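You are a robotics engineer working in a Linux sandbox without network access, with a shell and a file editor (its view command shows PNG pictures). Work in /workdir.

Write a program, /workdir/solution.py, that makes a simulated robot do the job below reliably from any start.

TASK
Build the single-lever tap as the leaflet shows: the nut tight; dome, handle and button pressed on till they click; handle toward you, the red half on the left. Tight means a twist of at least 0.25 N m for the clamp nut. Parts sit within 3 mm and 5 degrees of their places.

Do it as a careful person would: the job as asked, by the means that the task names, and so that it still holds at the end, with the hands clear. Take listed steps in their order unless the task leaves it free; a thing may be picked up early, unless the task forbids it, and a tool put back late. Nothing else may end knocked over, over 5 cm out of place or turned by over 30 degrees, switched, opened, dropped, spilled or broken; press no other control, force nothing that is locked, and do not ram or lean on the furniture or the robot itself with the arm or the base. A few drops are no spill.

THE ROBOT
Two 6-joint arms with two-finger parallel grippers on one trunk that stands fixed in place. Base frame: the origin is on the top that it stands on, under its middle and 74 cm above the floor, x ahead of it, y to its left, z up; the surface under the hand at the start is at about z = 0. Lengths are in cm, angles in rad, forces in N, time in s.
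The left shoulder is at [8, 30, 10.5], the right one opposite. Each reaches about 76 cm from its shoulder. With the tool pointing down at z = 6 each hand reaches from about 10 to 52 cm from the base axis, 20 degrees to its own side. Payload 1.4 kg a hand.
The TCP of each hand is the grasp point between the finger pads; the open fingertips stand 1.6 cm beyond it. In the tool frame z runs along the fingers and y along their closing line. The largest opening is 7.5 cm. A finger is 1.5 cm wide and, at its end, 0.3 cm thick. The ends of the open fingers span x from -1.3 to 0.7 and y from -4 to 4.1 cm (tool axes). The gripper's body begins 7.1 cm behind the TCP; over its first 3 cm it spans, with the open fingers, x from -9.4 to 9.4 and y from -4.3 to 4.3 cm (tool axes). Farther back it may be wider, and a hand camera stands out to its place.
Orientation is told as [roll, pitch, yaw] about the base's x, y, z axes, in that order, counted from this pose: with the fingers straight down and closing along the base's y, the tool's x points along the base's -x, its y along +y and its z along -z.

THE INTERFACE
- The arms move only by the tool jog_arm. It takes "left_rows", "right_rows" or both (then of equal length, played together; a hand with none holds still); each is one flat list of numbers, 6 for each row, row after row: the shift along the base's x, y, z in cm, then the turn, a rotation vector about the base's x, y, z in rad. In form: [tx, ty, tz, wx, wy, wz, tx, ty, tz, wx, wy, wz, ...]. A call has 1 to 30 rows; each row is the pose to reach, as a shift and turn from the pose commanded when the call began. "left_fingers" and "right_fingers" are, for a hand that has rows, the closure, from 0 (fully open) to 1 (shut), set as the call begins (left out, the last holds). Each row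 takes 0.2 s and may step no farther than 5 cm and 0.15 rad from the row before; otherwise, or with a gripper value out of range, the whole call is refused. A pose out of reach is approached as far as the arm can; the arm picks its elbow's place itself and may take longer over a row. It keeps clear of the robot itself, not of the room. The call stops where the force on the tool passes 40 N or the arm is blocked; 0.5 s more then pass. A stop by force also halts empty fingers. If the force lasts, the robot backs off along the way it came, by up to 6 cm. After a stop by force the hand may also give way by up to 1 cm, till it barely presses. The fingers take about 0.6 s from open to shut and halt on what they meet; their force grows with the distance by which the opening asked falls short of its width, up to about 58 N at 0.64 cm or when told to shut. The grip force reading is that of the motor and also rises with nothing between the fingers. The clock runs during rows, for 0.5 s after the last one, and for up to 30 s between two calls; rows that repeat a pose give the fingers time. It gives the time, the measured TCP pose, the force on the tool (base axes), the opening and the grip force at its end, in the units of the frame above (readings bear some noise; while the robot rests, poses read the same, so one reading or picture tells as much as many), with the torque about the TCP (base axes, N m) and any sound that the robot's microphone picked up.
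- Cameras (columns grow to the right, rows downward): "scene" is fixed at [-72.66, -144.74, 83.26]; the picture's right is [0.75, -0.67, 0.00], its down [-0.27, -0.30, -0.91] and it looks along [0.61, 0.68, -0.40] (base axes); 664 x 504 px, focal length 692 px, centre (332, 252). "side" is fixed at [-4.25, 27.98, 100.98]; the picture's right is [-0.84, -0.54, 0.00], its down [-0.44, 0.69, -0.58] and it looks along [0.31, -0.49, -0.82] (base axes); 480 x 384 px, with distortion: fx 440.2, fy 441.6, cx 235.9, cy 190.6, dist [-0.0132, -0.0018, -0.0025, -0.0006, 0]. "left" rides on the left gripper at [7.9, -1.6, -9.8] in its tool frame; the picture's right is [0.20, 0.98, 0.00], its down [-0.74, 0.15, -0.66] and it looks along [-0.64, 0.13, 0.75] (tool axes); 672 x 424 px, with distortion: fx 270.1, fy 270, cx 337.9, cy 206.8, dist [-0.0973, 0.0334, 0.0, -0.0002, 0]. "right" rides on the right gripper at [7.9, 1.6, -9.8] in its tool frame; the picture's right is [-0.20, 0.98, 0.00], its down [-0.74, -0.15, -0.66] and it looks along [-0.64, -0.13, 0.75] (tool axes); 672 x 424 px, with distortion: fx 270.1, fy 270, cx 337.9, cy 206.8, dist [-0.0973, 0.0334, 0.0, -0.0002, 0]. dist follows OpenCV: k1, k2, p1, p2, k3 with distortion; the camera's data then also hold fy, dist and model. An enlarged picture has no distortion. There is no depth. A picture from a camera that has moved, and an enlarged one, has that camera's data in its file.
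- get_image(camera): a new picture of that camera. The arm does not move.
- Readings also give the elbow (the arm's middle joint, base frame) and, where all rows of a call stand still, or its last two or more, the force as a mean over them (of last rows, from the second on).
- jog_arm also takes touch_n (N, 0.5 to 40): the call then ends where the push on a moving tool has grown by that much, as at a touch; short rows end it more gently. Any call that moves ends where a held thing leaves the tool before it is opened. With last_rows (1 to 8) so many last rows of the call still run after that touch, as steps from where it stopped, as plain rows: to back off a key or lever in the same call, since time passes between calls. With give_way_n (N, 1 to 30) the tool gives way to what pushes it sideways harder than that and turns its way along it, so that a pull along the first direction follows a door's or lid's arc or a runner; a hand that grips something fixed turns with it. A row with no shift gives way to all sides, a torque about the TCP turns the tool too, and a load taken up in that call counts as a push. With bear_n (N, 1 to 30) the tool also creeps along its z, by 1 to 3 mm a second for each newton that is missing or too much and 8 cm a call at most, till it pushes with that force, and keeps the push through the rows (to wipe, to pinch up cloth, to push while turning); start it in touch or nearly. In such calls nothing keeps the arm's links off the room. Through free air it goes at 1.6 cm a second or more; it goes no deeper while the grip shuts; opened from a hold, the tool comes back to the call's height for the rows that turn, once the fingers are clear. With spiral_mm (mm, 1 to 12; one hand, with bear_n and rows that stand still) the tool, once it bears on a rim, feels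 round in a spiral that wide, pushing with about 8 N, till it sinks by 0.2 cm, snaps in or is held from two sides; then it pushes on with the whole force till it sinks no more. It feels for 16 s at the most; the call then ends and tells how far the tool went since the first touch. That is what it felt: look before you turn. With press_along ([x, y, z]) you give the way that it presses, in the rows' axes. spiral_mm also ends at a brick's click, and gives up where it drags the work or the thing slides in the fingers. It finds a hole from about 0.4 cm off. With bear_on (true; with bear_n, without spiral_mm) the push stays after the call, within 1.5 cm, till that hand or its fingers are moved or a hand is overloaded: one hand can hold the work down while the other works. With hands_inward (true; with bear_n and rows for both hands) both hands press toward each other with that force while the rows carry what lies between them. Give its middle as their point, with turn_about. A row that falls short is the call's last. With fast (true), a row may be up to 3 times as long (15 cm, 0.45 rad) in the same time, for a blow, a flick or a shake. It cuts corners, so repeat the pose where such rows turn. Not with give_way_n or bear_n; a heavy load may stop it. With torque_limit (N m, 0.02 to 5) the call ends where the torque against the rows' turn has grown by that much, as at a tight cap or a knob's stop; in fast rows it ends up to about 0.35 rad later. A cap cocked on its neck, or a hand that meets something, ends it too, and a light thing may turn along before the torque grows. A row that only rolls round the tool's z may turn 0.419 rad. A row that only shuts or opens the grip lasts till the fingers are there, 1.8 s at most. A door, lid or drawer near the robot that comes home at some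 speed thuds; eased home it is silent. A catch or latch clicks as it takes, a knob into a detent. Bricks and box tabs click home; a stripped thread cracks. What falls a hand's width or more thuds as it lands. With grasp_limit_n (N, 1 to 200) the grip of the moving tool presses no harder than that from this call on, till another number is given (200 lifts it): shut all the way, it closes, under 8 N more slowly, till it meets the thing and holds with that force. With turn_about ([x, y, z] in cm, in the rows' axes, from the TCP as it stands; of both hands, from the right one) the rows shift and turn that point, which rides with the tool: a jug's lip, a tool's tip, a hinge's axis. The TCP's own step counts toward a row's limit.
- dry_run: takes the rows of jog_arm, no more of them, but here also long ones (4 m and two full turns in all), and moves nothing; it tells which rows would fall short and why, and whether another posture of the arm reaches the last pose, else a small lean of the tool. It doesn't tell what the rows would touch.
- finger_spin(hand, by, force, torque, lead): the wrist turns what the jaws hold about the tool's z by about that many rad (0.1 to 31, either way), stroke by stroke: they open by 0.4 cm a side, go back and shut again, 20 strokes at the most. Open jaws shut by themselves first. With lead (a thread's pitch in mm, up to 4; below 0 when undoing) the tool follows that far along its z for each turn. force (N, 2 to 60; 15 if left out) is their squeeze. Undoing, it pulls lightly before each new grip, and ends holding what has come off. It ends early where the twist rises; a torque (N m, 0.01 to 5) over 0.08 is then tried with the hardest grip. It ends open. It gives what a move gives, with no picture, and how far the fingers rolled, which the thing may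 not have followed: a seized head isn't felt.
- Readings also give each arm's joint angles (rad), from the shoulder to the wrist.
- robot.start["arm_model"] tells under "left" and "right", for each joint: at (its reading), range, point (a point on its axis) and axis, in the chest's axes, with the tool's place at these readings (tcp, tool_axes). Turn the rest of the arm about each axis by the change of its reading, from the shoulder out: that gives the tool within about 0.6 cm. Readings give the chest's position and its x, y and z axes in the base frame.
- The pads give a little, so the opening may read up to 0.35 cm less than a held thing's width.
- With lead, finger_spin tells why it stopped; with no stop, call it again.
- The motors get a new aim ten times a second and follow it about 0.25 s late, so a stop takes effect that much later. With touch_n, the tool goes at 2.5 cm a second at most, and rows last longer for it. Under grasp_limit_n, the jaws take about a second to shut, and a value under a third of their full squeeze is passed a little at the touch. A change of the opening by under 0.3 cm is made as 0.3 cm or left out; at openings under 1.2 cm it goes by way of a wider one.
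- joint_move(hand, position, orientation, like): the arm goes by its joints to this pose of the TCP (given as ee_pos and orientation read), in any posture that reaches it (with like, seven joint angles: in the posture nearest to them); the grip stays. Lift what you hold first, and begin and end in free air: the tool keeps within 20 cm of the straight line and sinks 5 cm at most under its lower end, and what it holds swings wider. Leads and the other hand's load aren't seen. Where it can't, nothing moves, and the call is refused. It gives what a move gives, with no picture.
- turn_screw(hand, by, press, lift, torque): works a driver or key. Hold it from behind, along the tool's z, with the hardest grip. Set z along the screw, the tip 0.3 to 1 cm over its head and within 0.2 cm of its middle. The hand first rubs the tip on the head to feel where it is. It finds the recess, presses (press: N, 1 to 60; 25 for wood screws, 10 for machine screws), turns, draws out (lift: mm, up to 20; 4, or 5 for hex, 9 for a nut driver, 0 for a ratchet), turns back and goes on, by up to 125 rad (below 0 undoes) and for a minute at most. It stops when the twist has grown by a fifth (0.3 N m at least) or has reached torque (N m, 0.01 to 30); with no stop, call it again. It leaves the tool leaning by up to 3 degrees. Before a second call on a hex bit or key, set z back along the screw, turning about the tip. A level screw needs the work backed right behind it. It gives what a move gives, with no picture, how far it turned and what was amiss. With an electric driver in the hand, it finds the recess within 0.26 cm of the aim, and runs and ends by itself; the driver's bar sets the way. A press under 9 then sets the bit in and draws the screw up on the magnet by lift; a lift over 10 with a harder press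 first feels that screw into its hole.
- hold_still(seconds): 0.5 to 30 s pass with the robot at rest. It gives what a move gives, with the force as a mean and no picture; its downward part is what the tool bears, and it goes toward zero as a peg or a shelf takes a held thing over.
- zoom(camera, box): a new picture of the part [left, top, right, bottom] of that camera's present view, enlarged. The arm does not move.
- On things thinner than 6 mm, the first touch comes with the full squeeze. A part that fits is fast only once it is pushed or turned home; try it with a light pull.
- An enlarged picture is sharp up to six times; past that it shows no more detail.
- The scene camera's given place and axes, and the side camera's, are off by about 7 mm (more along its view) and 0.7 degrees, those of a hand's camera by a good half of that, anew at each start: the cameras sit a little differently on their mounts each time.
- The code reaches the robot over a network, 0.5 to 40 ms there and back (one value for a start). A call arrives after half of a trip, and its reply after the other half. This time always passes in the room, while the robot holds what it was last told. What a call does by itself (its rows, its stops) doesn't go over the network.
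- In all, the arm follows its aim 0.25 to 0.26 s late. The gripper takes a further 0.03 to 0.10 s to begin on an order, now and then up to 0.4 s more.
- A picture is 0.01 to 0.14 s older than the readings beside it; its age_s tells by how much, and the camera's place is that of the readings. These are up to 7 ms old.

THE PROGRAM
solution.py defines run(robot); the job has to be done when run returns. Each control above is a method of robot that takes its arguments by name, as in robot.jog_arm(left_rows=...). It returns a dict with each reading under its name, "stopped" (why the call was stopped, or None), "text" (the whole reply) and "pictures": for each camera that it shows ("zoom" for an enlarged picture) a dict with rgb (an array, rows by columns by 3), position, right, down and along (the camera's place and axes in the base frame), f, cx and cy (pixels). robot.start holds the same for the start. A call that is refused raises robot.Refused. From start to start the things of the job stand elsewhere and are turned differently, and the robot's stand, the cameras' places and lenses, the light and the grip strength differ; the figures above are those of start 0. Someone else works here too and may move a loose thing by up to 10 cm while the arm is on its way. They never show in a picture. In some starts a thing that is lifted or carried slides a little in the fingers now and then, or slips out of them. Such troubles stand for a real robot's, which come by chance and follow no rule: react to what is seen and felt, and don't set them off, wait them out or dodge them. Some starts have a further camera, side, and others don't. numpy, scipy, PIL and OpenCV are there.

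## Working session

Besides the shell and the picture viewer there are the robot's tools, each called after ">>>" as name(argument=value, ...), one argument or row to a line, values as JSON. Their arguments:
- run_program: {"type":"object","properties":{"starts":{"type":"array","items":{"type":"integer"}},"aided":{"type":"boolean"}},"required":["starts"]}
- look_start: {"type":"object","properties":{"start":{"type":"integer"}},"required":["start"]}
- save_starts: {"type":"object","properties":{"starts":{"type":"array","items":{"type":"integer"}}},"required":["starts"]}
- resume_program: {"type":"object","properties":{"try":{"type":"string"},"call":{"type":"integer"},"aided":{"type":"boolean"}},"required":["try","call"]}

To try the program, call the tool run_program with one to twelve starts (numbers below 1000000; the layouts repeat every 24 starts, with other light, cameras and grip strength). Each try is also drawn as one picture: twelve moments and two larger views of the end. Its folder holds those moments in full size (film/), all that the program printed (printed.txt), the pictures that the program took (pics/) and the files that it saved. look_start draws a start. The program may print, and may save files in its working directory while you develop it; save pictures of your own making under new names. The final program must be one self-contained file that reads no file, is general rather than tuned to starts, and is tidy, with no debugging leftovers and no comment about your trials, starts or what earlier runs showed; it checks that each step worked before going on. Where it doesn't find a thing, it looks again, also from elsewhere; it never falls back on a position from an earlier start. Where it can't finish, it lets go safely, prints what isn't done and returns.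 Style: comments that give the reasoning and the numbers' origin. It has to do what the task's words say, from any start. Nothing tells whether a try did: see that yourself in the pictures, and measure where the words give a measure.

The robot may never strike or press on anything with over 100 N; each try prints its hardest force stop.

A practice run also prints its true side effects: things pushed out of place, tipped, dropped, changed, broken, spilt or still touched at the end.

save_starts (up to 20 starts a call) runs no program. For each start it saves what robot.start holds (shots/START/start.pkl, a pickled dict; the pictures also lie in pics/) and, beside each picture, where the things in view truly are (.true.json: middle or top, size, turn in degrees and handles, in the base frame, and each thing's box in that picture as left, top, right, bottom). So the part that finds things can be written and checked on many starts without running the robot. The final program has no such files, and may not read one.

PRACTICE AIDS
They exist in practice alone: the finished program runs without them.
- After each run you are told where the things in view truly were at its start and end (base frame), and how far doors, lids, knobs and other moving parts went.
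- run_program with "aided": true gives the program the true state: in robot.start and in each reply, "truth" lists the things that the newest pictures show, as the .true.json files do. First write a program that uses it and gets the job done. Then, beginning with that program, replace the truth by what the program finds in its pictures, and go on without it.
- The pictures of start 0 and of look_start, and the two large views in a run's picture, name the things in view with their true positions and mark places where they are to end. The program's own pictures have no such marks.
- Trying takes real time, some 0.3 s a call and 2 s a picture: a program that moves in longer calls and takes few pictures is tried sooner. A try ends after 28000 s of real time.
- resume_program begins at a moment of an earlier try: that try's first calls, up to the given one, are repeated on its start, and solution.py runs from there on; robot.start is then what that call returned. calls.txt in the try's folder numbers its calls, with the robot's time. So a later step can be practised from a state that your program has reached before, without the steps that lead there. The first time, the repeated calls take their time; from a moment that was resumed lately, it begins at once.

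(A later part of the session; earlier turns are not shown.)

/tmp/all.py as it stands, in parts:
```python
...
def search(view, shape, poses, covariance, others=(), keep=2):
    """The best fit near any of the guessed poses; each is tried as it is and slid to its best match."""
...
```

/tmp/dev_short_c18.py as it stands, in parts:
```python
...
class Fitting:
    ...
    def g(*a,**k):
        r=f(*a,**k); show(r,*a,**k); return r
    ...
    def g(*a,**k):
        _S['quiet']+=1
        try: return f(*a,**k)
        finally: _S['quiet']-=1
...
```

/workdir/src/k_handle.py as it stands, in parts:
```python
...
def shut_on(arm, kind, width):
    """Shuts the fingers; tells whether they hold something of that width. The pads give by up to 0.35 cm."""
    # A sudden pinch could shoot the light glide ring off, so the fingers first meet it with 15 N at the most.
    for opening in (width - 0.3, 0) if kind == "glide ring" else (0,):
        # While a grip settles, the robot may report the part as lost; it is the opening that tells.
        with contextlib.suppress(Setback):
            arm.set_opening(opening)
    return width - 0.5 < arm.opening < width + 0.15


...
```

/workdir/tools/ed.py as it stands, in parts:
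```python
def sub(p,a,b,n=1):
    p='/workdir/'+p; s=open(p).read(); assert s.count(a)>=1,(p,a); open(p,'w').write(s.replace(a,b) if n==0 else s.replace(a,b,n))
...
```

>>> run_program(
  starts=[6000,6001,6004,6008,6010,6011,6025,6034,6035,6009],
  aided=true,
)

```text
start 6000: the program ran to its end; ended at 354 s after 185 calls; force stops 0; side effects: none; picture: runs/052_start6000/film.png
truly, at the start (base frame, cm): base ring middle [28.4, -24.1, 0.6], turned -95.0 degrees; glide ring middle [18.0, 5.1, 1.8], turned -12.0 degrees; tap spout middle [48.3, 15.0, 2.0], turned 94.0 degrees; glide ring middle [16.1, -3.7, 1.8], turned -12.0 degrees; tap cartridge middle [57.5, -49.3, 3.0], turned 61.0 degrees; clamp nut middle [22.6, -35.9, 1.3], turned -31.0 degrees; dome cover middle [25.8, -64.2, 1.8], turned 6.0 degrees; tap handle middle [27.0, -46.1, 1.7], turned 131.0 degrees; red and blue button middle [41.3, -34.2, 0.5], turned -99.0 degrees; single-lever tap leaflet middle [60.0, -20.2, 13.3], turned -88.0 degrees; peg board middle [41.2, 4.9, 2.9], turned -96.0 degrees; ribbed board middle [17.0, 0.7, 0.8], turned -102.0 degrees
truly, at the end (base frame, cm): base ring middle [37.0, -25.5, 2.3], turned -83.0 degrees; glide ring middle [37.0, -25.5, 3.1], turned -135.0 degrees; tap spout middle [29.4, -25.5, 7.7], turned -90.0 degrees; glide ring middle [37.0, -25.5, 8.4], turned -157.0 degrees; tap cartridge middle [57.5, -49.3, 3.0], turned 61.0 degrees; clamp nut middle [22.6, -35.9, 1.3], turned -31.0 degrees; dome cover middle [25.8, -64.2, 1.8], turned 6.0 degrees; tap handle middle [27.0, -46.1, 1.7], turned 131.0 degrees; red and blue button middle [41.3, -34.2, 0.5], turned -99.0 degrees
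Not done: the cartridge isn't fitted; the nut isn't fitted; the dome isn't fitted; the handle isn't fitted; the button isn't fitted.

start 6001: the program ran to its end; ended at 291 s after 172 calls; force stops 0; side effects: none; picture: runs/052_start6001/film.png
truly, at the start (base frame, cm): base ring middle [22.2, 22.4, 0.6], turned -46.0 degrees; glide ring middle [24.4, 47.5, 1.8], turned -25.0 degrees; tap spout middle [48.9, 24.3, 2.6], turned 6.0 degrees; glide ring middle [20.6, 39.4, 1.8], turned -25.0 degrees; tap cartridge middle [47.5, -21.3, 3.0], turned 175.0 degrees; clamp nut middle [49.7, -0.3, 1.3], turned 81.0 degrees; dome cover middle [16.2, -2.0, 1.8], turned 102.0 degrees; tap handle middle [39.4, -5.4, 1.7], turned -14.0 degrees; red and blue button middle [44.6, 16.9, 0.5], turned 9.0 degrees; peg board middle [47.7, 47.8, 2.9], turned -102.0 degrees; ribbed board middle [22.5, 43.5, 0.8], turned -115.0 degrees; single-lever tap leaflet middle [65.8, 13.1, 13.3], turned -90.0 degrees
truly, at the end (base frame, cm): base ring middle [37.0, 14.5, 2.3], turned -15.0 degrees; glide ring middle [37.0, 14.5, 3.1], turned -58.0 degrees; tap spout middle [29.4, 14.5, 7.7], turned -90.0 degrees; glide ring middle [37.0, 14.5, 8.3], turned -37.0 degrees; clamp nut middle [49.7, -0.3, 1.3], turned 81.0 degrees; dome cover middle [16.2, -2.0, 1.8], turned 102.0 degrees; tap handle middle [39.4, -5.4, 1.7], turned -14.0 degrees; red and blue button middle [44.6, 16.9, 0.5], turned 9.0 degrees; ribbed board middle [22.5, 43.5, 0.8], turned -115.0 degrees; peg board middle [47.7, 47.8, 2.9], turned -102.0 degrees
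spout: stopped in row 6 (left hand): the held thing left the tool; the commanded pose is now the measured one
Not done: the cartridge isn't fitted; the nut isn't fitted; the dome isn't fitted; the handle isn't fitted; the button isn't fitted.

start 6004: the program ran to its end; ended at 354 s after 190 calls; force stops 0; side effects: none; picture: runs/052_start6004/film.png
truly, at the start (base frame, cm): base ring middle [41.0, 35.4, 0.6], turned -45.0 degrees; glide ring middle [46.5, 56.2, 1.8], turned -31.0 degrees; tap spout middle [40.4, 33.7, 2.3], turned 143.0 degrees; glide ring middle [41.8, 48.4, 1.8], turned -31.0 degrees; tap cartridge middle [49.2, 19.5, 3.0], turned 69.0 degrees; clamp nut middle [19.5, 12.8, 1.3], turned -163.0 degrees; dome cover middle [26.1, -1.1, 1.8], turned 112.0 degrees; tap handle middle [42.1, 10.0, 1.7], turned -43.0 degrees; red and blue button middle [32.2, 10.1, 0.5], turned -65.0 degrees; peg board middle [62.6, 35.7, 2.9], turned -135.0 degrees; ribbed board middle [44.1, 52.3, 0.8], turned -121.0 degrees; single-lever tap leaflet middle [50.9, -5.2, 13.3], turned -136.0 degrees
truly, at the end (base frame, cm): base ring middle [36.4, 19.4, 2.3], turned -60.0 degrees; glide ring middle [36.4, 19.4, 8.4], turned -60.0 degrees; tap spout middle [31.0, 24.8, 7.7], turned -135.0 degrees; glide ring middle [36.5, 19.4, 3.1], turned -45.0 degrees; tap cartridge middle [49.2, 19.5, 3.0], turned 69.0 degrees; clamp nut middle [19.5, 12.8, 1.3], turned -163.0 degrees; dome cover middle [26.1, -1.1, 1.8], turned 112.0 degrees; tap handle middle [42.1, 10.0, 1.7], turned -43.0 degrees; red and blue button middle [32.2, 10.1, 0.5], turned -65.0 degrees; single-lever tap leaflet middle [50.9, -5.2, 13.3], turned -136.0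 degrees; ribbed board middle [44.1, 52.3, 0.8], turned -121.0 degrees
Not done: the cartridge isn't fitted; the nut isn't fitted; the dome isn't fitted; the handle isn't fitted; the button isn't fitted.

start 6008: the program ran to its end; ended at 373 s after 199 calls; force stops 0; side effects: none; picture: runs/052_start6008/film.png
truly, at the start (base frame, cm): base ring middle [52.1, 20.3, 0.6], turned 135.0 degrees; glide ring middle [38.5, 51.0, 1.8], turned -16.0 degrees; tap spout middle [65.6, 30.3, 2.6], turned -61.0 degrees; glide ring middle [36.0, 42.4, 1.8], turned -16.0 degrees; tap cartridge middle [25.8, 5.4, 3.0], turned 69.0 degrees; clamp nut middle [43.3, 14.4, 1.3], turned 148.0 degrees; dome cover middle [15.8, 13.6, 1.8], turned 6.0 degrees; tap handle middle [38.5, 30.3, 1.7], turned -41.0 degrees; red and blue button middle [18.1, -7.2, 0.5], turned -168.0 degrees; ribbed board middle [37.3, 46.7, 0.8], turned -106.0 degrees; peg board middle [65.7, 34.7, 2.9], turned -128.0 degrees; single-lever tap leaflet middle [54.0, -1.5, 13.3], turned -136.0 degrees
truly, at the end (base frame, cm): base ring middle [36.4, 19.5, 2.3], turned 151.0 degrees; glide ring middle [36.4, 19.5, 8.3], turned -60.0 degrees; tap spout middle [31.0, 24.8, 7.7], turned -135.0 degrees; glide ring middle [36.4, 19.4, 3.1], turned -45.0 degrees; tap cartridge middle [25.8, 5.4, 3.0], turned 69.0 degrees; clamp nut middle [43.3, 14.4, 1.3], turned 148.0 degrees; dome cover middle [15.8, 13.7, 1.8], turned 7.0 degrees; tap handle middle [38.5, 30.3, 1.7], turned -41.0 degrees; red and blue button middle [18.1, -7.2, 0.5], turned -168.0 degrees; ribbed board middle [37.3, 46.7, 0.8], turned -106.0 degrees; single-lever tap leaflet middle [54.0, -1.5, 13.3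], turned -136.0 degrees
Not done: the cartridge isn't fitted; the nut isn't fitted; the dome isn't fitted; the handle isn't fitted; the button isn't fitted.

start 6010: the program ran to its end; ended at 337 s after 186 calls; force stops 0; side effects: none; picture: runs/052_start6010/film.png
truly, at the start (base frame, cm): base ring middle [18.5, 9.9, 0.6], turned 125.0 degrees; glide ring middle [28.7, 19.2, 1.8], turned 1.0 degrees; tap spout middle [48.9, 29.4, 3.2], turned -121.0 degrees; glide ring middle [28.8, 10.2, 1.8], turned 1.0 degrees; tap cartridge middle [23.2, -31.2, 3.0], turned 135.0 degrees; clamp nut middle [53.5, -35.9, 1.3], turned -8.0 degrees; dome cover middle [34.7, -31.1, 1.8], turned 92.0 degrees; tap handle middle [45.1, -14.5, 1.7], turned -17.0 degrees; red and blue button middle [28.2, -14.8, 0.5], turned -109.0 degrees; peg board middle [42.3, 31.6, 2.9], turned -105.0 degrees; ribbed board middle [28.7, 14.7, 0.8], turned -89.0 degrees; single-lever tap leaflet middle [63.3, -4.2, 13.3], turned -85.0 degrees
truly, at the end (base frame, cm): base ring middle [37.1, -5.5, 2.3], turned 96.0 degrees; glide ring middle [37.0, -5.5, 8.4], turned -15.0 degrees; tap spout middle [29.4, -5.4, 7.7], turned -91.0 degrees; glide ring middle [37.0, -5.5, 3.1], turned 15.0 degrees; tap cartridge middle [23.2, -31.2, 3.0], turned 135.0 degrees; clamp nut middle [53.5, -35.9, 1.3], turned -8.0 degrees; dome cover middle [34.7, -31.1, 1.8], turned 92.0 degrees; tap handle middle [45.1, -14.5, 1.7], turned -17.0 degrees; red and blue button middle [28.2, -14.8, 0.5], turned -109.0 degrees; peg board middle [42.3, 31.6, 2.9], turned -105.0 degrees; ribbed board middle [28.7, 14.7, 0.8], turned -89.0 degrees
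Not done: the cartridge isn't fitted; the nut isn't fitted; the dome isn't fitted; the handle isn't fitted; the button isn't fitted.

start 6011: the program ran to its end; ended at 392 s after 195 calls; force stops 0; side effects: none; picture: runs/052_start6011/film.png
truly, at the start (base frame, cm): base ring middle [33.1, 23.6, 0.6], turned -166.0 degrees; glide ring middle [23.4, 9.3, 1.8], turned -3.0 degrees; tap spout middle [45.3, 9.1, 5.8], turned -180.0 degrees; glide ring middle [22.9, 0.3, 1.8], turned -3.0 degrees; tap cartridge middle [24.1, -11.1, 3.0], turned -106.0 degrees; clamp nut middle [17.3, -20.9, 1.3], turned 121.0 degrees; dome cover middle [35.3, -47.1, 1.8], turned 104.0 degrees; tap handle middle [36.4, -32.2, 1.7], turned -29.0 degrees; red and blue button middle [25.3, -30.8, 0.5], turned -167.0 degrees; single-lever tap leaflet middle [58.7, -26.6, 13.3], turned -96.0 degrees; peg board middle [45.3, 8.0, 2.9], turned -90.0 degrees; ribbed board middle [23.1, 4.8, 0.8], turned -93.0 degrees
truly, at the end (base frame, cm): base ring middle [37.0, -15.5, 2.3], turned 135.0 degrees; glide ring middle [37.0, -15.5, 8.3], turned -15.0 degrees; tap spout middle [29.4, -15.5, 7.7], turned -90.0 degrees; glide ring middle [37.0, -15.5, 3.1], turned 0.0 degrees; tap cartridge middle [24.1, -11.1, 3.0], turned -106.0 degrees; clamp nut middle [17.3, -20.9, 1.3], turned 121.0 degrees; dome cover middle [35.3, -47.1, 1.8], turned 104.0 degrees; tap handle middle [36.4, -32.2, 1.7], turned -29.0 degrees; red and blue button middle [25.3, -30.8, 0.5], turned -167.0 degrees
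Not done: the cartridge isn't fitted; the nut isn't fitted; the dome isn't fitted; the handle isn't fitted; the button isn't fitted.

start 6025: the program ran to its end; ended at 279 s after 167 calls; force stops 0; side effects: none; picture: runs/052_start6025/film.png
truly, at the start (base frame, cm): base ring middle [22.2, 22.4, 0.6], turned -46.0 degrees; glide ring middle [24.4, 47.5, 1.8], turned -25.0 degrees; tap spout middle [48.9, 24.3, 2.6], turned 6.0 degrees; glide ring middle [20.6, 39.4, 1.8], turned -25.0 degrees; tap cartridge middle [47.5, -21.3, 3.0], turned 175.0 degrees; clamp nut middle [49.7, -0.3, 1.3], turned 81.0 degrees; dome cover middle [16.2, -2.0, 1.8], turned 102.0 degrees; tap handle middle [39.4, -5.4, 1.7], turned -14.0 degrees; red and blue button middle [44.6, 16.9, 0.5], turned 9.0 degrees; peg board middle [47.7, 47.8, 2.9], turned -102.0 degrees; ribbed board middle [22.5, 43.5, 0.8], turned -115.0 degrees; single-lever tap leaflet middle [65.8, 13.1, 13.3], turned -90.0 degrees
truly, at the end (base frame, cm): base ring middle [37.0, 14.5, 2.3], turned -14.0 degrees; glide ring middle [37.0, 14.5, 3.1], turned -60.0 degrees; tap spout middle [29.4, 14.6, 7.7], turned -91.0 degrees; glide ring middle [37.0, 14.5, 8.4], turned -39.0 degrees; tap cartridge middle [47.5, -21.3, 3.0], turned 175.0 degrees; clamp nut middle [49.7, -0.3, 1.3], turned 81.0 degrees; dome cover middle [16.2, -2.0, 1.8], turned 102.0 degrees; tap handle middle [39.4, -5.4, 1.7], turned -14.0 degrees; red and blue button middle [44.6, 16.9, 0.5], turned 9.0 degrees; ribbed board middle [22.5, 43.5, 0.8], turned -115.0 degrees; peg board middle [47.7, 47.8, 2.9], turned -102.0 degrees
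Not done: the cartridge isn't fitted; the nut isn't fitted; the dome isn't fitted; the handle isn't fitted; the button isn't fitted.

start 6034: the program ran to its end; ended at 290 s after 170 calls; force stops 0; side effects: none; picture: runs/052_start6034/film.png
truly, at the start (base frame, cm): base ring middle [18.5, 9.9, 0.6], turned 125.0 degrees; glide ring middle [28.7, 19.2, 1.8], turned 1.0 degrees; tap spout middle [48.9, 29.4, 3.2], turned -121.0 degrees; glide ring middle [28.8, 10.2, 1.8], turned 1.0 degrees; tap cartridge middle [23.2, -31.2, 3.0], turned 135.0 degrees; clamp nut middle [53.5, -35.9, 1.3], turned -8.0 degrees; dome cover middle [34.7, -31.1, 1.8], turned 92.0 degrees; tap handle middle [45.1, -14.5, 1.7], turned -17.0 degrees; red and blue button middle [28.2, -14.8, 0.5], turned -109.0 degrees; peg board middle [42.3, 31.6, 2.9], turned -105.0 degrees; ribbed board middle [28.7, 14.7, 0.8], turned -89.0 degrees; single-lever tap leaflet middle [63.3, -4.2, 13.3], turned -85.0 degrees
truly, at the end (base frame, cm): base ring middle [37.1, -5.5, 2.3], turned 90.0 degrees; glide ring middle [37.0, -5.5, 8.4], turned -15.0 degrees; tap spout middle [29.4, -5.5, 7.7], turned -90.0 degrees; glide ring middle [37.1, -5.5, 3.1], turned 15.0 degrees; tap cartridge middle [23.2, -31.2, 3.0], turned 135.0 degrees; clamp nut middle [53.5, -35.9, 1.3], turned -8.0 degrees; dome cover middle [34.7, -31.1, 1.8], turned 92.0 degrees; tap handle middle [45.1, -14.5, 1.7], turned -17.0 degrees; red and blue button middle [28.2, -14.8, 0.5], turned -109.0 degrees; peg board middle [42.3, 31.6, 2.9], turned -105.0 degrees; ribbed board middle [28.7, 14.7, 0.8], turned -89.0 degrees
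Not done: the cartridge isn't fitted; the nut isn't fitted; the dome isn't fitted; the handle isn't fitted; the button isn't fitted.

start 6035: the program ran to its end; ended at 392 s after 199 calls; force stops 0; side effects: none; picture: runs/052_start6035/film.png
truly, at the start (base frame, cm): base ring middle [33.1, 23.6, 0.6], turned -166.0 degrees; glide ring middle [23.4, 9.3, 1.8], turned -3.0 degrees; tap spout middle [45.3, 9.1, 5.8], turned -180.0 degrees; glide ring middle [22.9, 0.3, 1.8], turned -3.0 degrees; tap cartridge middle [24.1, -11.1, 3.0], turned -106.0 degrees; clamp nut middle [17.3, -20.9, 1.3], turned 121.0 degrees; dome cover middle [35.3, -47.1, 1.8], turned 104.0 degrees; tap handle middle [36.4, -32.2, 1.7], turned -29.0 degrees; red and blue button middle [25.3, -30.8, 0.5], turned -167.0 degrees; single-lever tap leaflet middle [58.7, -26.6, 13.3], turned -96.0 degrees; peg board middle [45.3, 8.0, 2.9], turned -90.0 degrees; ribbed board middle [23.1, 4.8, 0.8], turned -93.0 degrees
truly, at the end (base frame, cm): base ring middle [37.0, -15.5, 2.3], turned 151.0 degrees; glide ring middle [37.0, -15.5, 8.3], turned -15.0 degrees; tap spout middle [29.4, -15.5, 7.7], turned -90.0 degrees; glide ring middle [37.0, -15.5, 3.1], turned 0.0 degrees; tap cartridge middle [24.1, -11.1, 3.0], turned -106.0 degrees; clamp nut middle [17.3, -20.9, 1.3], turned 121.0 degrees; dome cover middle [35.3, -47.1, 1.8], turned 104.0 degrees; tap handle middle [36.4, -32.2, 1.7], turned -29.0 degrees; red and blue button middle [25.3, -30.8, 0.5], turned -167.0 degrees
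Not done: the cartridge isn't fitted; the nut isn't fitted; the dome isn't fitted; the handle isn't fitted; the button isn't fitted.

start 6009: the program ran to its end; ended at 285 s after 169 calls; force stops 0; side effects: none; picture: runs/052_start6009/film.png
truly, at the start (base frame, cm): base ring middle [46.7, 13.2, 0.6], turned -161.0 degrees; glide ring middle [41.0, 53.4, 1.8], turned -12.0 degrees; tap spout middle [55.7, 31.9, 5.8], turned 152.0 degrees; glide ring middle [39.0, 44.6, 1.8], turned -12.0 degrees; tap cartridge middle [22.3, 28.7, 3.0], turned 20.0 degrees; clamp nut middle [22.6, -4.4, 1.3], turned -67.0 degrees; dome cover middle [35.4, -0.6, 1.8], turned 173.0 degrees; tap handle middle [27.7, 8.6, 1.7], turned 68.0 degrees; red and blue button middle [41.0, 7.1, 0.5], turned -89.0 degrees; ribbed board middle [40.0, 49.0, 0.8], turned -102.0 degrees; single-lever tap leaflet middle [60.5, 1.7, 13.3], turned -135.0 degrees; peg board middle [55.2, 30.9, 2.9], turned -118.0 degrees
truly, at the end (base frame, cm): base ring middle [36.4, 19.4, 2.3], turned 165.0 degrees; glide ring middle [36.5, 19.4, 3.1], turned -52.0 degrees; tap spout middle [31.0, 24.8, 7.7], turned -134.0 degrees; glide ring middle [36.4, 19.5, 8.3], turned -61.0 degrees; tap cartridge middle [22.3, 28.7, 3.0], turned 20.0 degrees; clamp nut middle [22.6, -4.4, 1.3], turned -67.0 degrees; dome cover middle [35.4, -0.6, 1.8], turned 173.0 degrees; tap handle middle [27.7, 8.6, 1.7], turned 68.0 degrees; red and blue button middle [41.0, 7.1, 0.5], turned -89.0 degrees; ribbed board middle [40.0, 49.0, 0.8], turned -102.0 degrees
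Not done: the cartridge isn't fitted; the nut isn't fitted; the dome isn't fitted; the handle isn't fitted; the button isn't fitted.
```

```bash
cd /workdir; for d in runs/052_start*; do echo "## $d"; grep -E -A3 "SETBACK" $d/out.txt | grep -vE "TRUE|fit " | cut -c1-150; grep -B3 "SETBACK" $d/out.txt | grep -E "steady" | tail -1;  grep -A22 "GRIP glide" $d/out.txt | grep -E "gripped" | cut -c1-130; done; echo; for b in 046 050 052; do echo $b; cat runs/${b}_start*/out.txt | awk '/SLIDE_ON glide/{f=1;n=0} f&&/ see /{n++} f&&/play/{p++} /done slide_on|SETBACK/{if(f) printf "%d ", n; f=0} END{print ""}'; done
```

```text
## runs/052_start6000
[71 108s] SETBACK stopped in row 4 (right hand): the held thing left the tool; the commanded pose is now the measured one
[72 109s] gripped True 5.21 55.9 [ 1.18  0.36  1.76  0.9   1.2  -1.21] [-0.03  0.03 -0.   -0.06 -0.1   0.13]
[73 113s]   steady [-0.   -0.06 -0.04 -0.11 -0.04 -0.04]
[70 106s]   steady [ 0.    0.05 -0.   -0.06 -0.1   0.13]
[72 109s] gripped True 5.21 55.9 [ 1.18  0.36  1.76  0.9   1.2  -1.21] [-0.03  0.03 -0.   -0.06 -0.1   0.13]
[168 321s] gripped True 5.31 57.6 [ 1.11  0.07  2.12  0.89  1.18 -1.4 ] [-0.07  0.04  0.04  0.2   0.05  0.1 ]
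## runs/052_start6001
[106 163s] SETBACK stopped in row 6 (left hand): the held thing left the tool; the commanded pose is now the measured one
[108 166s] SURVEY ['spout']
[110 169s]    offers spout ['0.60/0.73 off 0']
[103 159s]   steady [ 0.04 -0.02  0.02 -0.11  0.34 -0.08]
[68 96s] gripped True 5.32 50.7 [-0.81 -0.12  2.31  0.7   1.33 -0.81] [0.01 0.   0.01 0.01 0.18 0.08]
[154 259s] gripped True 5.33 53.1 [-0.56 -0.39  2.5   0.83  1.46 -0.6 ] [-0.03  0.   -0.05  0.11  0.07  0.17]
## runs/052_start6004
[171 321s] SETBACK stopped in row 4 (left hand): the held thing left the tool; the commanded pose is now the measured one
[172 322s] gripped True 5.18 56.8 [-0.6   0.69  1.26  0.86  1.37 -0.59] [ 0.02 -0.    0.04  0.27  0.01 -0.  ]
[173 326s]   steady [ 0.03  0.02  0.07 -0.11 -0.06 -0.04]
[170 319s]   steady [-0.03 -0.07 -0.07  0.12  0.01  0.05]
[97 174s] gripped True 5.18 58.5 [-0.5   0.38  1.75  0.67  1.4  -0.48] [ 0.04  0.    0.09 -0.05 -0.13 -0.01]
[172 322s] gripped True 5.18 56.8 [-0.6   0.69  1.26  0.86  1.37 -0.59] [ 0.02 -0.    0.04  0.27  0.01 -0.  ]
## runs/052_start6008
[179 338s] SETBACK stopped in row 4 (left hand): the held thing left the tool; the commanded pose is now the measured one
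[180 339s] gripped True 5.2 54.6 [-0.57  0.36  1.78  0.7   1.49 -0.27] [ 0.08  0.02  0.1  -0.06 -0.1   0.06]
[181 343s]   steady [-0.08 -0.04 -0.07 -0.1   0.19 -0.25]
[178 337s]   steady [ 0.08 -0.02  0.08 -0.02 -0.03 -0.03]
[72 111s] gripped True 5.2 57.0 [-0.38  0.14  2.07  0.63  1.54 -0.1 ] [-0.08 -0.02  0.04 -0.22  0.2  -0.01]
[180 339s] gripped True 5.2 54.6 [-0.57  0.36  1.78  0.7   1.49 -0.27] [ 0.08  0.02  0.1  -0.06 -0.1   0.06]
## runs/052_start6009
[80 119s] gripped True 5.34 57.7 [-0.61  0.43  1.68  0.68  1.46 -0.35] [-0.18 -0.05 -0.18 -0.08  0.17 -0.29]
[145 245s] gripped True 5.37 57.9 [-0.44  0.21  1.97  0.59  1.48 -0.28] [-0.02 -0.01  0.13 -0.07 -0.26  0.23]
## runs/052_start6010
[95 163s] gripped True 5.2 47.3 [1.09 0.59 1.41 0.76 1.73 0.55] [ 0.02  0.01  0.07  0.05 -0.   -0.01]
[168 304s] gripped True 5.2 47.3 [ 0.42 -0.19  2.38  0.58  1.49 -0.11] [-0.    0.   -0.   -0.06 -0.08  0.05]
## runs/052_start6011
[71 117s] SETBACK stopped in row 4 (right hand): the held thing left the tool; the commanded pose is now the measured one
[72 118s] gripped True 5.21 58.2 [1.14 0.16 2.01 0.59 1.77 0.66] [ 0.    0.    0.03 -0.03 -0.19 -0.06]
[73 122s]   steady [ 0.05 -0.09  0.04 -0.13 -0.03  0.17]
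--
[173 354s] SETBACK stopped in row 4 (right hand): the held thing left the tool; the commanded pose is now the measured one
[174 356s] gripped True 5.21 57.4 [1.22 0.47 1.58 0.72 1.8  0.75] [ 0.1   0.06 -0.03  0.05 -0.26 -0.11]
[175 359s]   steady [ 0.06 -0.04 -0.05 -0.04 -0.01 -0.02]
[172 352s]   steady [-0.02 -0.06 -0.01 -0.29 -0.15 -0.  ]
[72 118s] gripped True 5.21 58.2 [1.14 0.16 2.01 0.59 1.77 0.66] [ 0.    0.    0.03 -0.03 -0.19 -0.06]
[174 356s] gripped True 5.21 57.4 [1.22 0.47 1.58 0.72 1.8  0.75] [ 0.1   0.06 -0.03  0.05 -0.26 -0.11]
## runs/052_start6025
[72 105s] gripped True 5.21 50.0 [-0.81 -0.14  2.33  0.67  1.37 -0.69] [-0.1  -0.   -0.03 -0.05  0.09 -0.  ]
[140 232s] gripped True 5.32 53.1 [-0.57 -0.4   2.5   0.83  1.46 -0.59] [-0.07 -0.   -0.07  0.03 -0.22  0.05]
## runs/052_start6034
[78 112s] gripped True 5.21 46.9 [1.09 0.58 1.42 0.75 1.73 0.52] [-0.02 -0.01  0.    0.1  -0.01  0.22]
[152 256s] gripped True 5.19 48.2 [ 0.43 -0.18  2.38  0.59  1.5  -0.1 ] [-0.01  0.   -0.08 -0.05  0.14  0.06]
## runs/052_start6035
[85 133s] gripped True 5.21 54.8 [1.14 0.17 2.   0.6  1.78 0.68] [ 0.07  0.04 -0.01  0.22 -0.16  0.04]
[182 361s] gripped True 5.21 57.9 [1.22 0.48 1.57 0.73 1.8  0.75] [-0.01 -0.01  0.07 -0.13 -0.28  0.26]

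046
1 5 20 13 5 8 9 29 5 9 14 23 4 1 2 5 5 1 5 1 1 2 1 4 1 
050
1 5 8 2 1 2 2 3 1 2 2 1 5 4 3 4 2 2 1 20 2 2 5 1 
052
3 1 4 2 5 2 1 2 1 5 5 2 1 3 4 6 1 2 1 1 
```

```bash
cd /workdir; cat > /tmp/t2.py <<'E'
import glob,re,numpy as np
def rows(pat):
    out=[]
    for f in sorted(glob.glob(pat)):
        cur=None
        for l in open(f):
            if 'GRIP ' in l: cur=dict(f=f,lean=float(re.search(r'lean ([\d.]+)',l)[1]),see=0,plays=0,op=None,sb=0) if 'glide' in l and 'final' in l else None
            elif cur is None: continue
            elif 'gripped True' in l: cur['op']=float(l.split()[4])
            elif 'SLIDE_ON' in l: cur['on']=1
            elif cur.get('on') and 'play to 10.20' in l: cur['plays']+=1
            elif cur.get('on') and ('done slide_on' in l or 'SETBACK' in l):
                cur['sb']='SETBACK' in l; out.append(cur); cur=None
    return out
for name,pats in (('old',['runs/03[5-9]_*/out.txt','runs/04[0-6]_*/out.txt']),('new',['runs/05[02]_*/out.txt'])):
    R=[r for p in pats for r in rows(p) if r['op']]
    for lo,hi in ((0,.3),(.3,.5),(.5,.75),(.75,1)):
        S=[r for r in R if lo<=r['lean']<hi]
        if S: print(name,lo,hi,len(S),'narrow %.2f'%np.mean([r['op']<5.26 for r in S]),'edge tries %.2f'%np.mean([r['plays'] for r in S]),'max',max(r['plays'] for r in S),'fail',sum(r['sb'] for r in S))
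E
python /tmp/t2.py
```

```text
old 0 0.3 10 narrow 0.20 edge tries 1.00 max 1 fail 0
old 0.3 0.5 121 narrow 0.41 edge tries 1.00 max 1 fail 2
old 0.5 0.75 21 narrow 0.24 edge tries 1.00 max 1 fail 0
old 0.75 1 16 narrow 0.69 edge tries 1.12 max 2 fail 3
new 0 0.3 2 narrow 0.00 edge tries 1.00 max 1 fail 0
new 0.3 0.5 26 narrow 0.62 edge tries 1.00 max 1 fail 0
new 0.5 0.75 14 narrow 0.36 edge tries 1.00 max 1 fail 0
new 0.75 1 2 narrow 0.00 edge tries 1.00 max 1 fail 0
```

```bash
cd /workdir; python - <<'E'
import glob,re
for f in sorted(glob.glob('runs/03[5-9]_*/out.txt')+glob.glob('runs/04[0-6]_*/out.txt')+glob.glob('runs/05[02]_*/out.txt')):
    cur=None
    for l in open(f):
        if 'GRIP ' in l: g=l.strip()
        if 'SLIDE_ON glide' in l: cur=[]
        elif cur is not None:
            if 'play' in l: cur.append(l)
            if 'done slide_on' in l or 'SETBACK' in l:
                hang=[c for c in cur if 'F 4' in c]
                if len(hang)>2 or 'SETBACK' in l: print(f[5:-8],g[g.index('lean'):][:10],len(hang),[re.search(r'z ([\d.]+)',c)[1] for c in hang],l.strip()[-50:])
                cur=None
E
```

```text
037_start51 lean 0.48  1 ['9.58'] CK the glide ring doesn't show between the fingers
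037_start58 lean 0.36  1 ['9.42'] CK the glide ring doesn't show between the fingers
037_start66 lean 0.82  5 ['10.15', '10.02', '10.02', '10.04', '10.02'] [151 228s] SETBACK the glide ring doesn't slide on
037_start66 lean 0.95  4 ['10.14', '10.15', '10.14', '8.74'] [331 621s] done slide_on True
041_start1026 lean 0.82  4 ['10.13', '10.10', '10.15', '8.80'] [139 203s] done slide_on True
041_start1026 lean 0.95  3 ['10.18', '10.11', '9.11'] [262 456s] done slide_on True
043_start3018 lean 0.95  3 ['10.12', '10.13', '8.89'] [248 432s] done slide_on True
046_start4050 lean 0.82  4 ['10.15', '10.15', '10.12', '9.16'] [174 244s] done slide_on True
046_start4050 lean 0.91  3 ['10.21', '10.15', '9.09'] [302 506s] done slide_on True
046_start4074 lean 0.95  3 ['10.13', '10.14', '8.95'] [225 400s] done slide_on True
046_start4098 lean 0.95  7 ['10.24', '10.18', '10.17', '10.15', '10.17', '10.09', '10.14'] [269 452s] SETBACK the glide ring doesn't slide on
046_start4146 lean 0.72  5 ['10.16', '10.17', '10.17', '10.14', '9.05'] [144 215s] done slide_on True
046_start4146 lean 0.95  7 ['10.17', '10.23', '10.22', '10.21', '10.23', '10.17', '10.20'] [270 471s] SETBACK the glide ring doesn't slide on
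050_start5082 lean 0.60  4 ['10.19', '10.17', '10.11', '8.64'] [261 490s] done slide_on True
```

```bash
cd /workdir; python - <<'E'
import sys
sys.path.insert(0,'tools')
from ed import *
sub('src/k_handle.py','''    # A sudden pinch could shoot the light glide ring off, so the fingers first meet it with 15 N at the most.
    for opening in (width - 0.3, 0) if kind == "glide ring" else (0,):
''','''    # A sudden pinch could shoot the light glide ring off; asked for 0.5 cm less, the fingers meet it with some 20 N.
    for opening in (width - 0.5, 0) if kind == "glide ring" else (0,):
''')
E
python tools/build.py; cat src/*.py > /tmp/all.py; python tools/lint.py /tmp/all.py; cp solution.py /tmp/final_c19b.py; diff /tmp/final_c18b.py solution.py
```

```text
undefined set()
unused {'_'}
attrs never read set()
long []
12a13
> import contextlib
1247a1249,1252
>         ray = unit(fit.T[:3, 3] - view.eye)
>         if kind.endswith("ring") and abs(ray @ fit.T[:3, 2]) < 0.12:
>             # Seen edge on, with its ends behind the fingers, a ring looks the same at any distance.
>             fit.T = shifted(fit.T, ray * (ray @ gap(T, fit.T)[:3]))
1424,1425c1429,1434
<                 rows += [(pad_grasp((0, 0, height), tool_pose(UP, a, lean)[:3, :3], depth), part.width, style, cost)
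<                          for a in around]
---
>                 # A thin ring meets only the pads' lower corners, which a lean draws back from its middle.
>                 ahead = 0.35 * math.sin(lean) * (kind == "glide ring")
>                 # From 0.85 rad on the camera sees a ring edge on, and can't lead it onto the tap.
>                 blind = kind.endswith("ring") and lean > 0.85
>                 rows += [(pad_grasp(rot(a * UP) @ (ahead, 0, height), tool_pose(UP, a, lean)[:3, :3], depth),
>                           part.width, -1 if blind else style, cost) for a in around]
2299a2309,2320
> def looks_brassy(view, T):
>     """Whether the near side of a glide ring at T has the colour of the tap's body.
> 
>     The chrome under its seat has the same outline, but mirrors the brass. In enlarged pictures
>     that has 0.5 to 0.8 times as much blue as green, and the white ring 0.9 to 1.
>     """
>     toward = unit(apply(inv(T), view.eye) * (1, 1, 0))
>     points = [rot(a * UP) @ toward * r + 0.41 * UP for a in np.linspace(-0.5, 0.5, 11) for r in (2.35, 2.5)]
>     _, green, blue = (view.sample(view.project(apply(T, points))) * view.gains).T
>     return np.median(blue / (green + 1)) < 0.82
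> 
> 
2315c2336
<     if fit.score < 0.5 or fit.count < 40:
---
>     if fit.score < 0.5 or fit.count < 40 or thing.kind == "glide ring" and looks_brassy(view, fit.T):
2399a2421,2430
> def shut_on(arm, kind, width):
>     """Shuts the fingers; tells whether they hold something of that width. The pads give by up to 0.35 cm."""
>     # A sudden pinch could shoot the light glide ring off; asked for 0.5 cm less, the fingers meet it with some 20 N.
>     for opening in (width - 0.5, 0) if kind == "glide ring" else (0,):
>         # While a grip settles, the robot may report the part as lost; it is the opening that tells.
>         with contextlib.suppress(Setback):
>             arm.set_opening(opening)
>     return width - 0.5 < arm.opening < width + 0.15
> 
> 
2415c2446
<     for attempt in range(3):
---
>     for attempt in range(5):
2424,2426c2455,2458
<     arm.set_opening(0)
<     # The pads give by up to 0.35 cm.
<     if not plan.width - 0.5 < arm.opening < plan.width + 0.15:
---
>         # A little too low does no harm, but from too high the pads would slip off a ring.
>         if attempt >= 2 and off[2] < 0.2:
>             break
>     if not shut_on(arm, thing.kind, plan.width):
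2608a2641,2643
>             # From so far off it could be pushed past the tap, which would feel like sliding on.
>             if norm(gap(self.arm.held_pose, self.goal(edge))[:2]) > 0.6:
>                 raise Setback(f"the {self.step.kind} can't be brought onto the tap's axis")
2700a2736,2741
> def lose(thing, T):
>     """Notes that a part has fallen from the pose T, and has to be searched for."""
>     thing.T = flat_pose(T[0, 3], T[1, 3], 0, yaw_of(T)) @ SET_DOWN[thing.kind][0]
>     thing.quality, thing.blur, thing.tumbled = 0.0, 5.0, True
> 
> 
2717,2718c2758,2759
<             arm.held, thing.quality, thing.blur, thing.tumbled = None, 0.0, 5.0, True
<             thing.T = flat_pose(T[0, 3], T[1, 3], 0, yaw_of(T)) @ SET_DOWN[thing.kind][0]
---
>             arm.held = None
>             lose(thing, T)
2721a2763,2764
>             # Should it still hang by an edge, it comes down here, where it will be looked for.
>             arm.set_opening(arm.held_width)
2745,2748c2788,2790
<     if not look_at_tap(cell, step, guesses) and not thing.sure:
<         # It fell over the tap, but not onto it.
<         del cell.stack[thing]
<         return False
---
>     if not look_at_tap(cell, step, guesses):
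>         lose(thing, cell.tap @ cell.stack.pop(thing))
>         raise Setback(f"the {step.kind} didn't get onto the tap")
```

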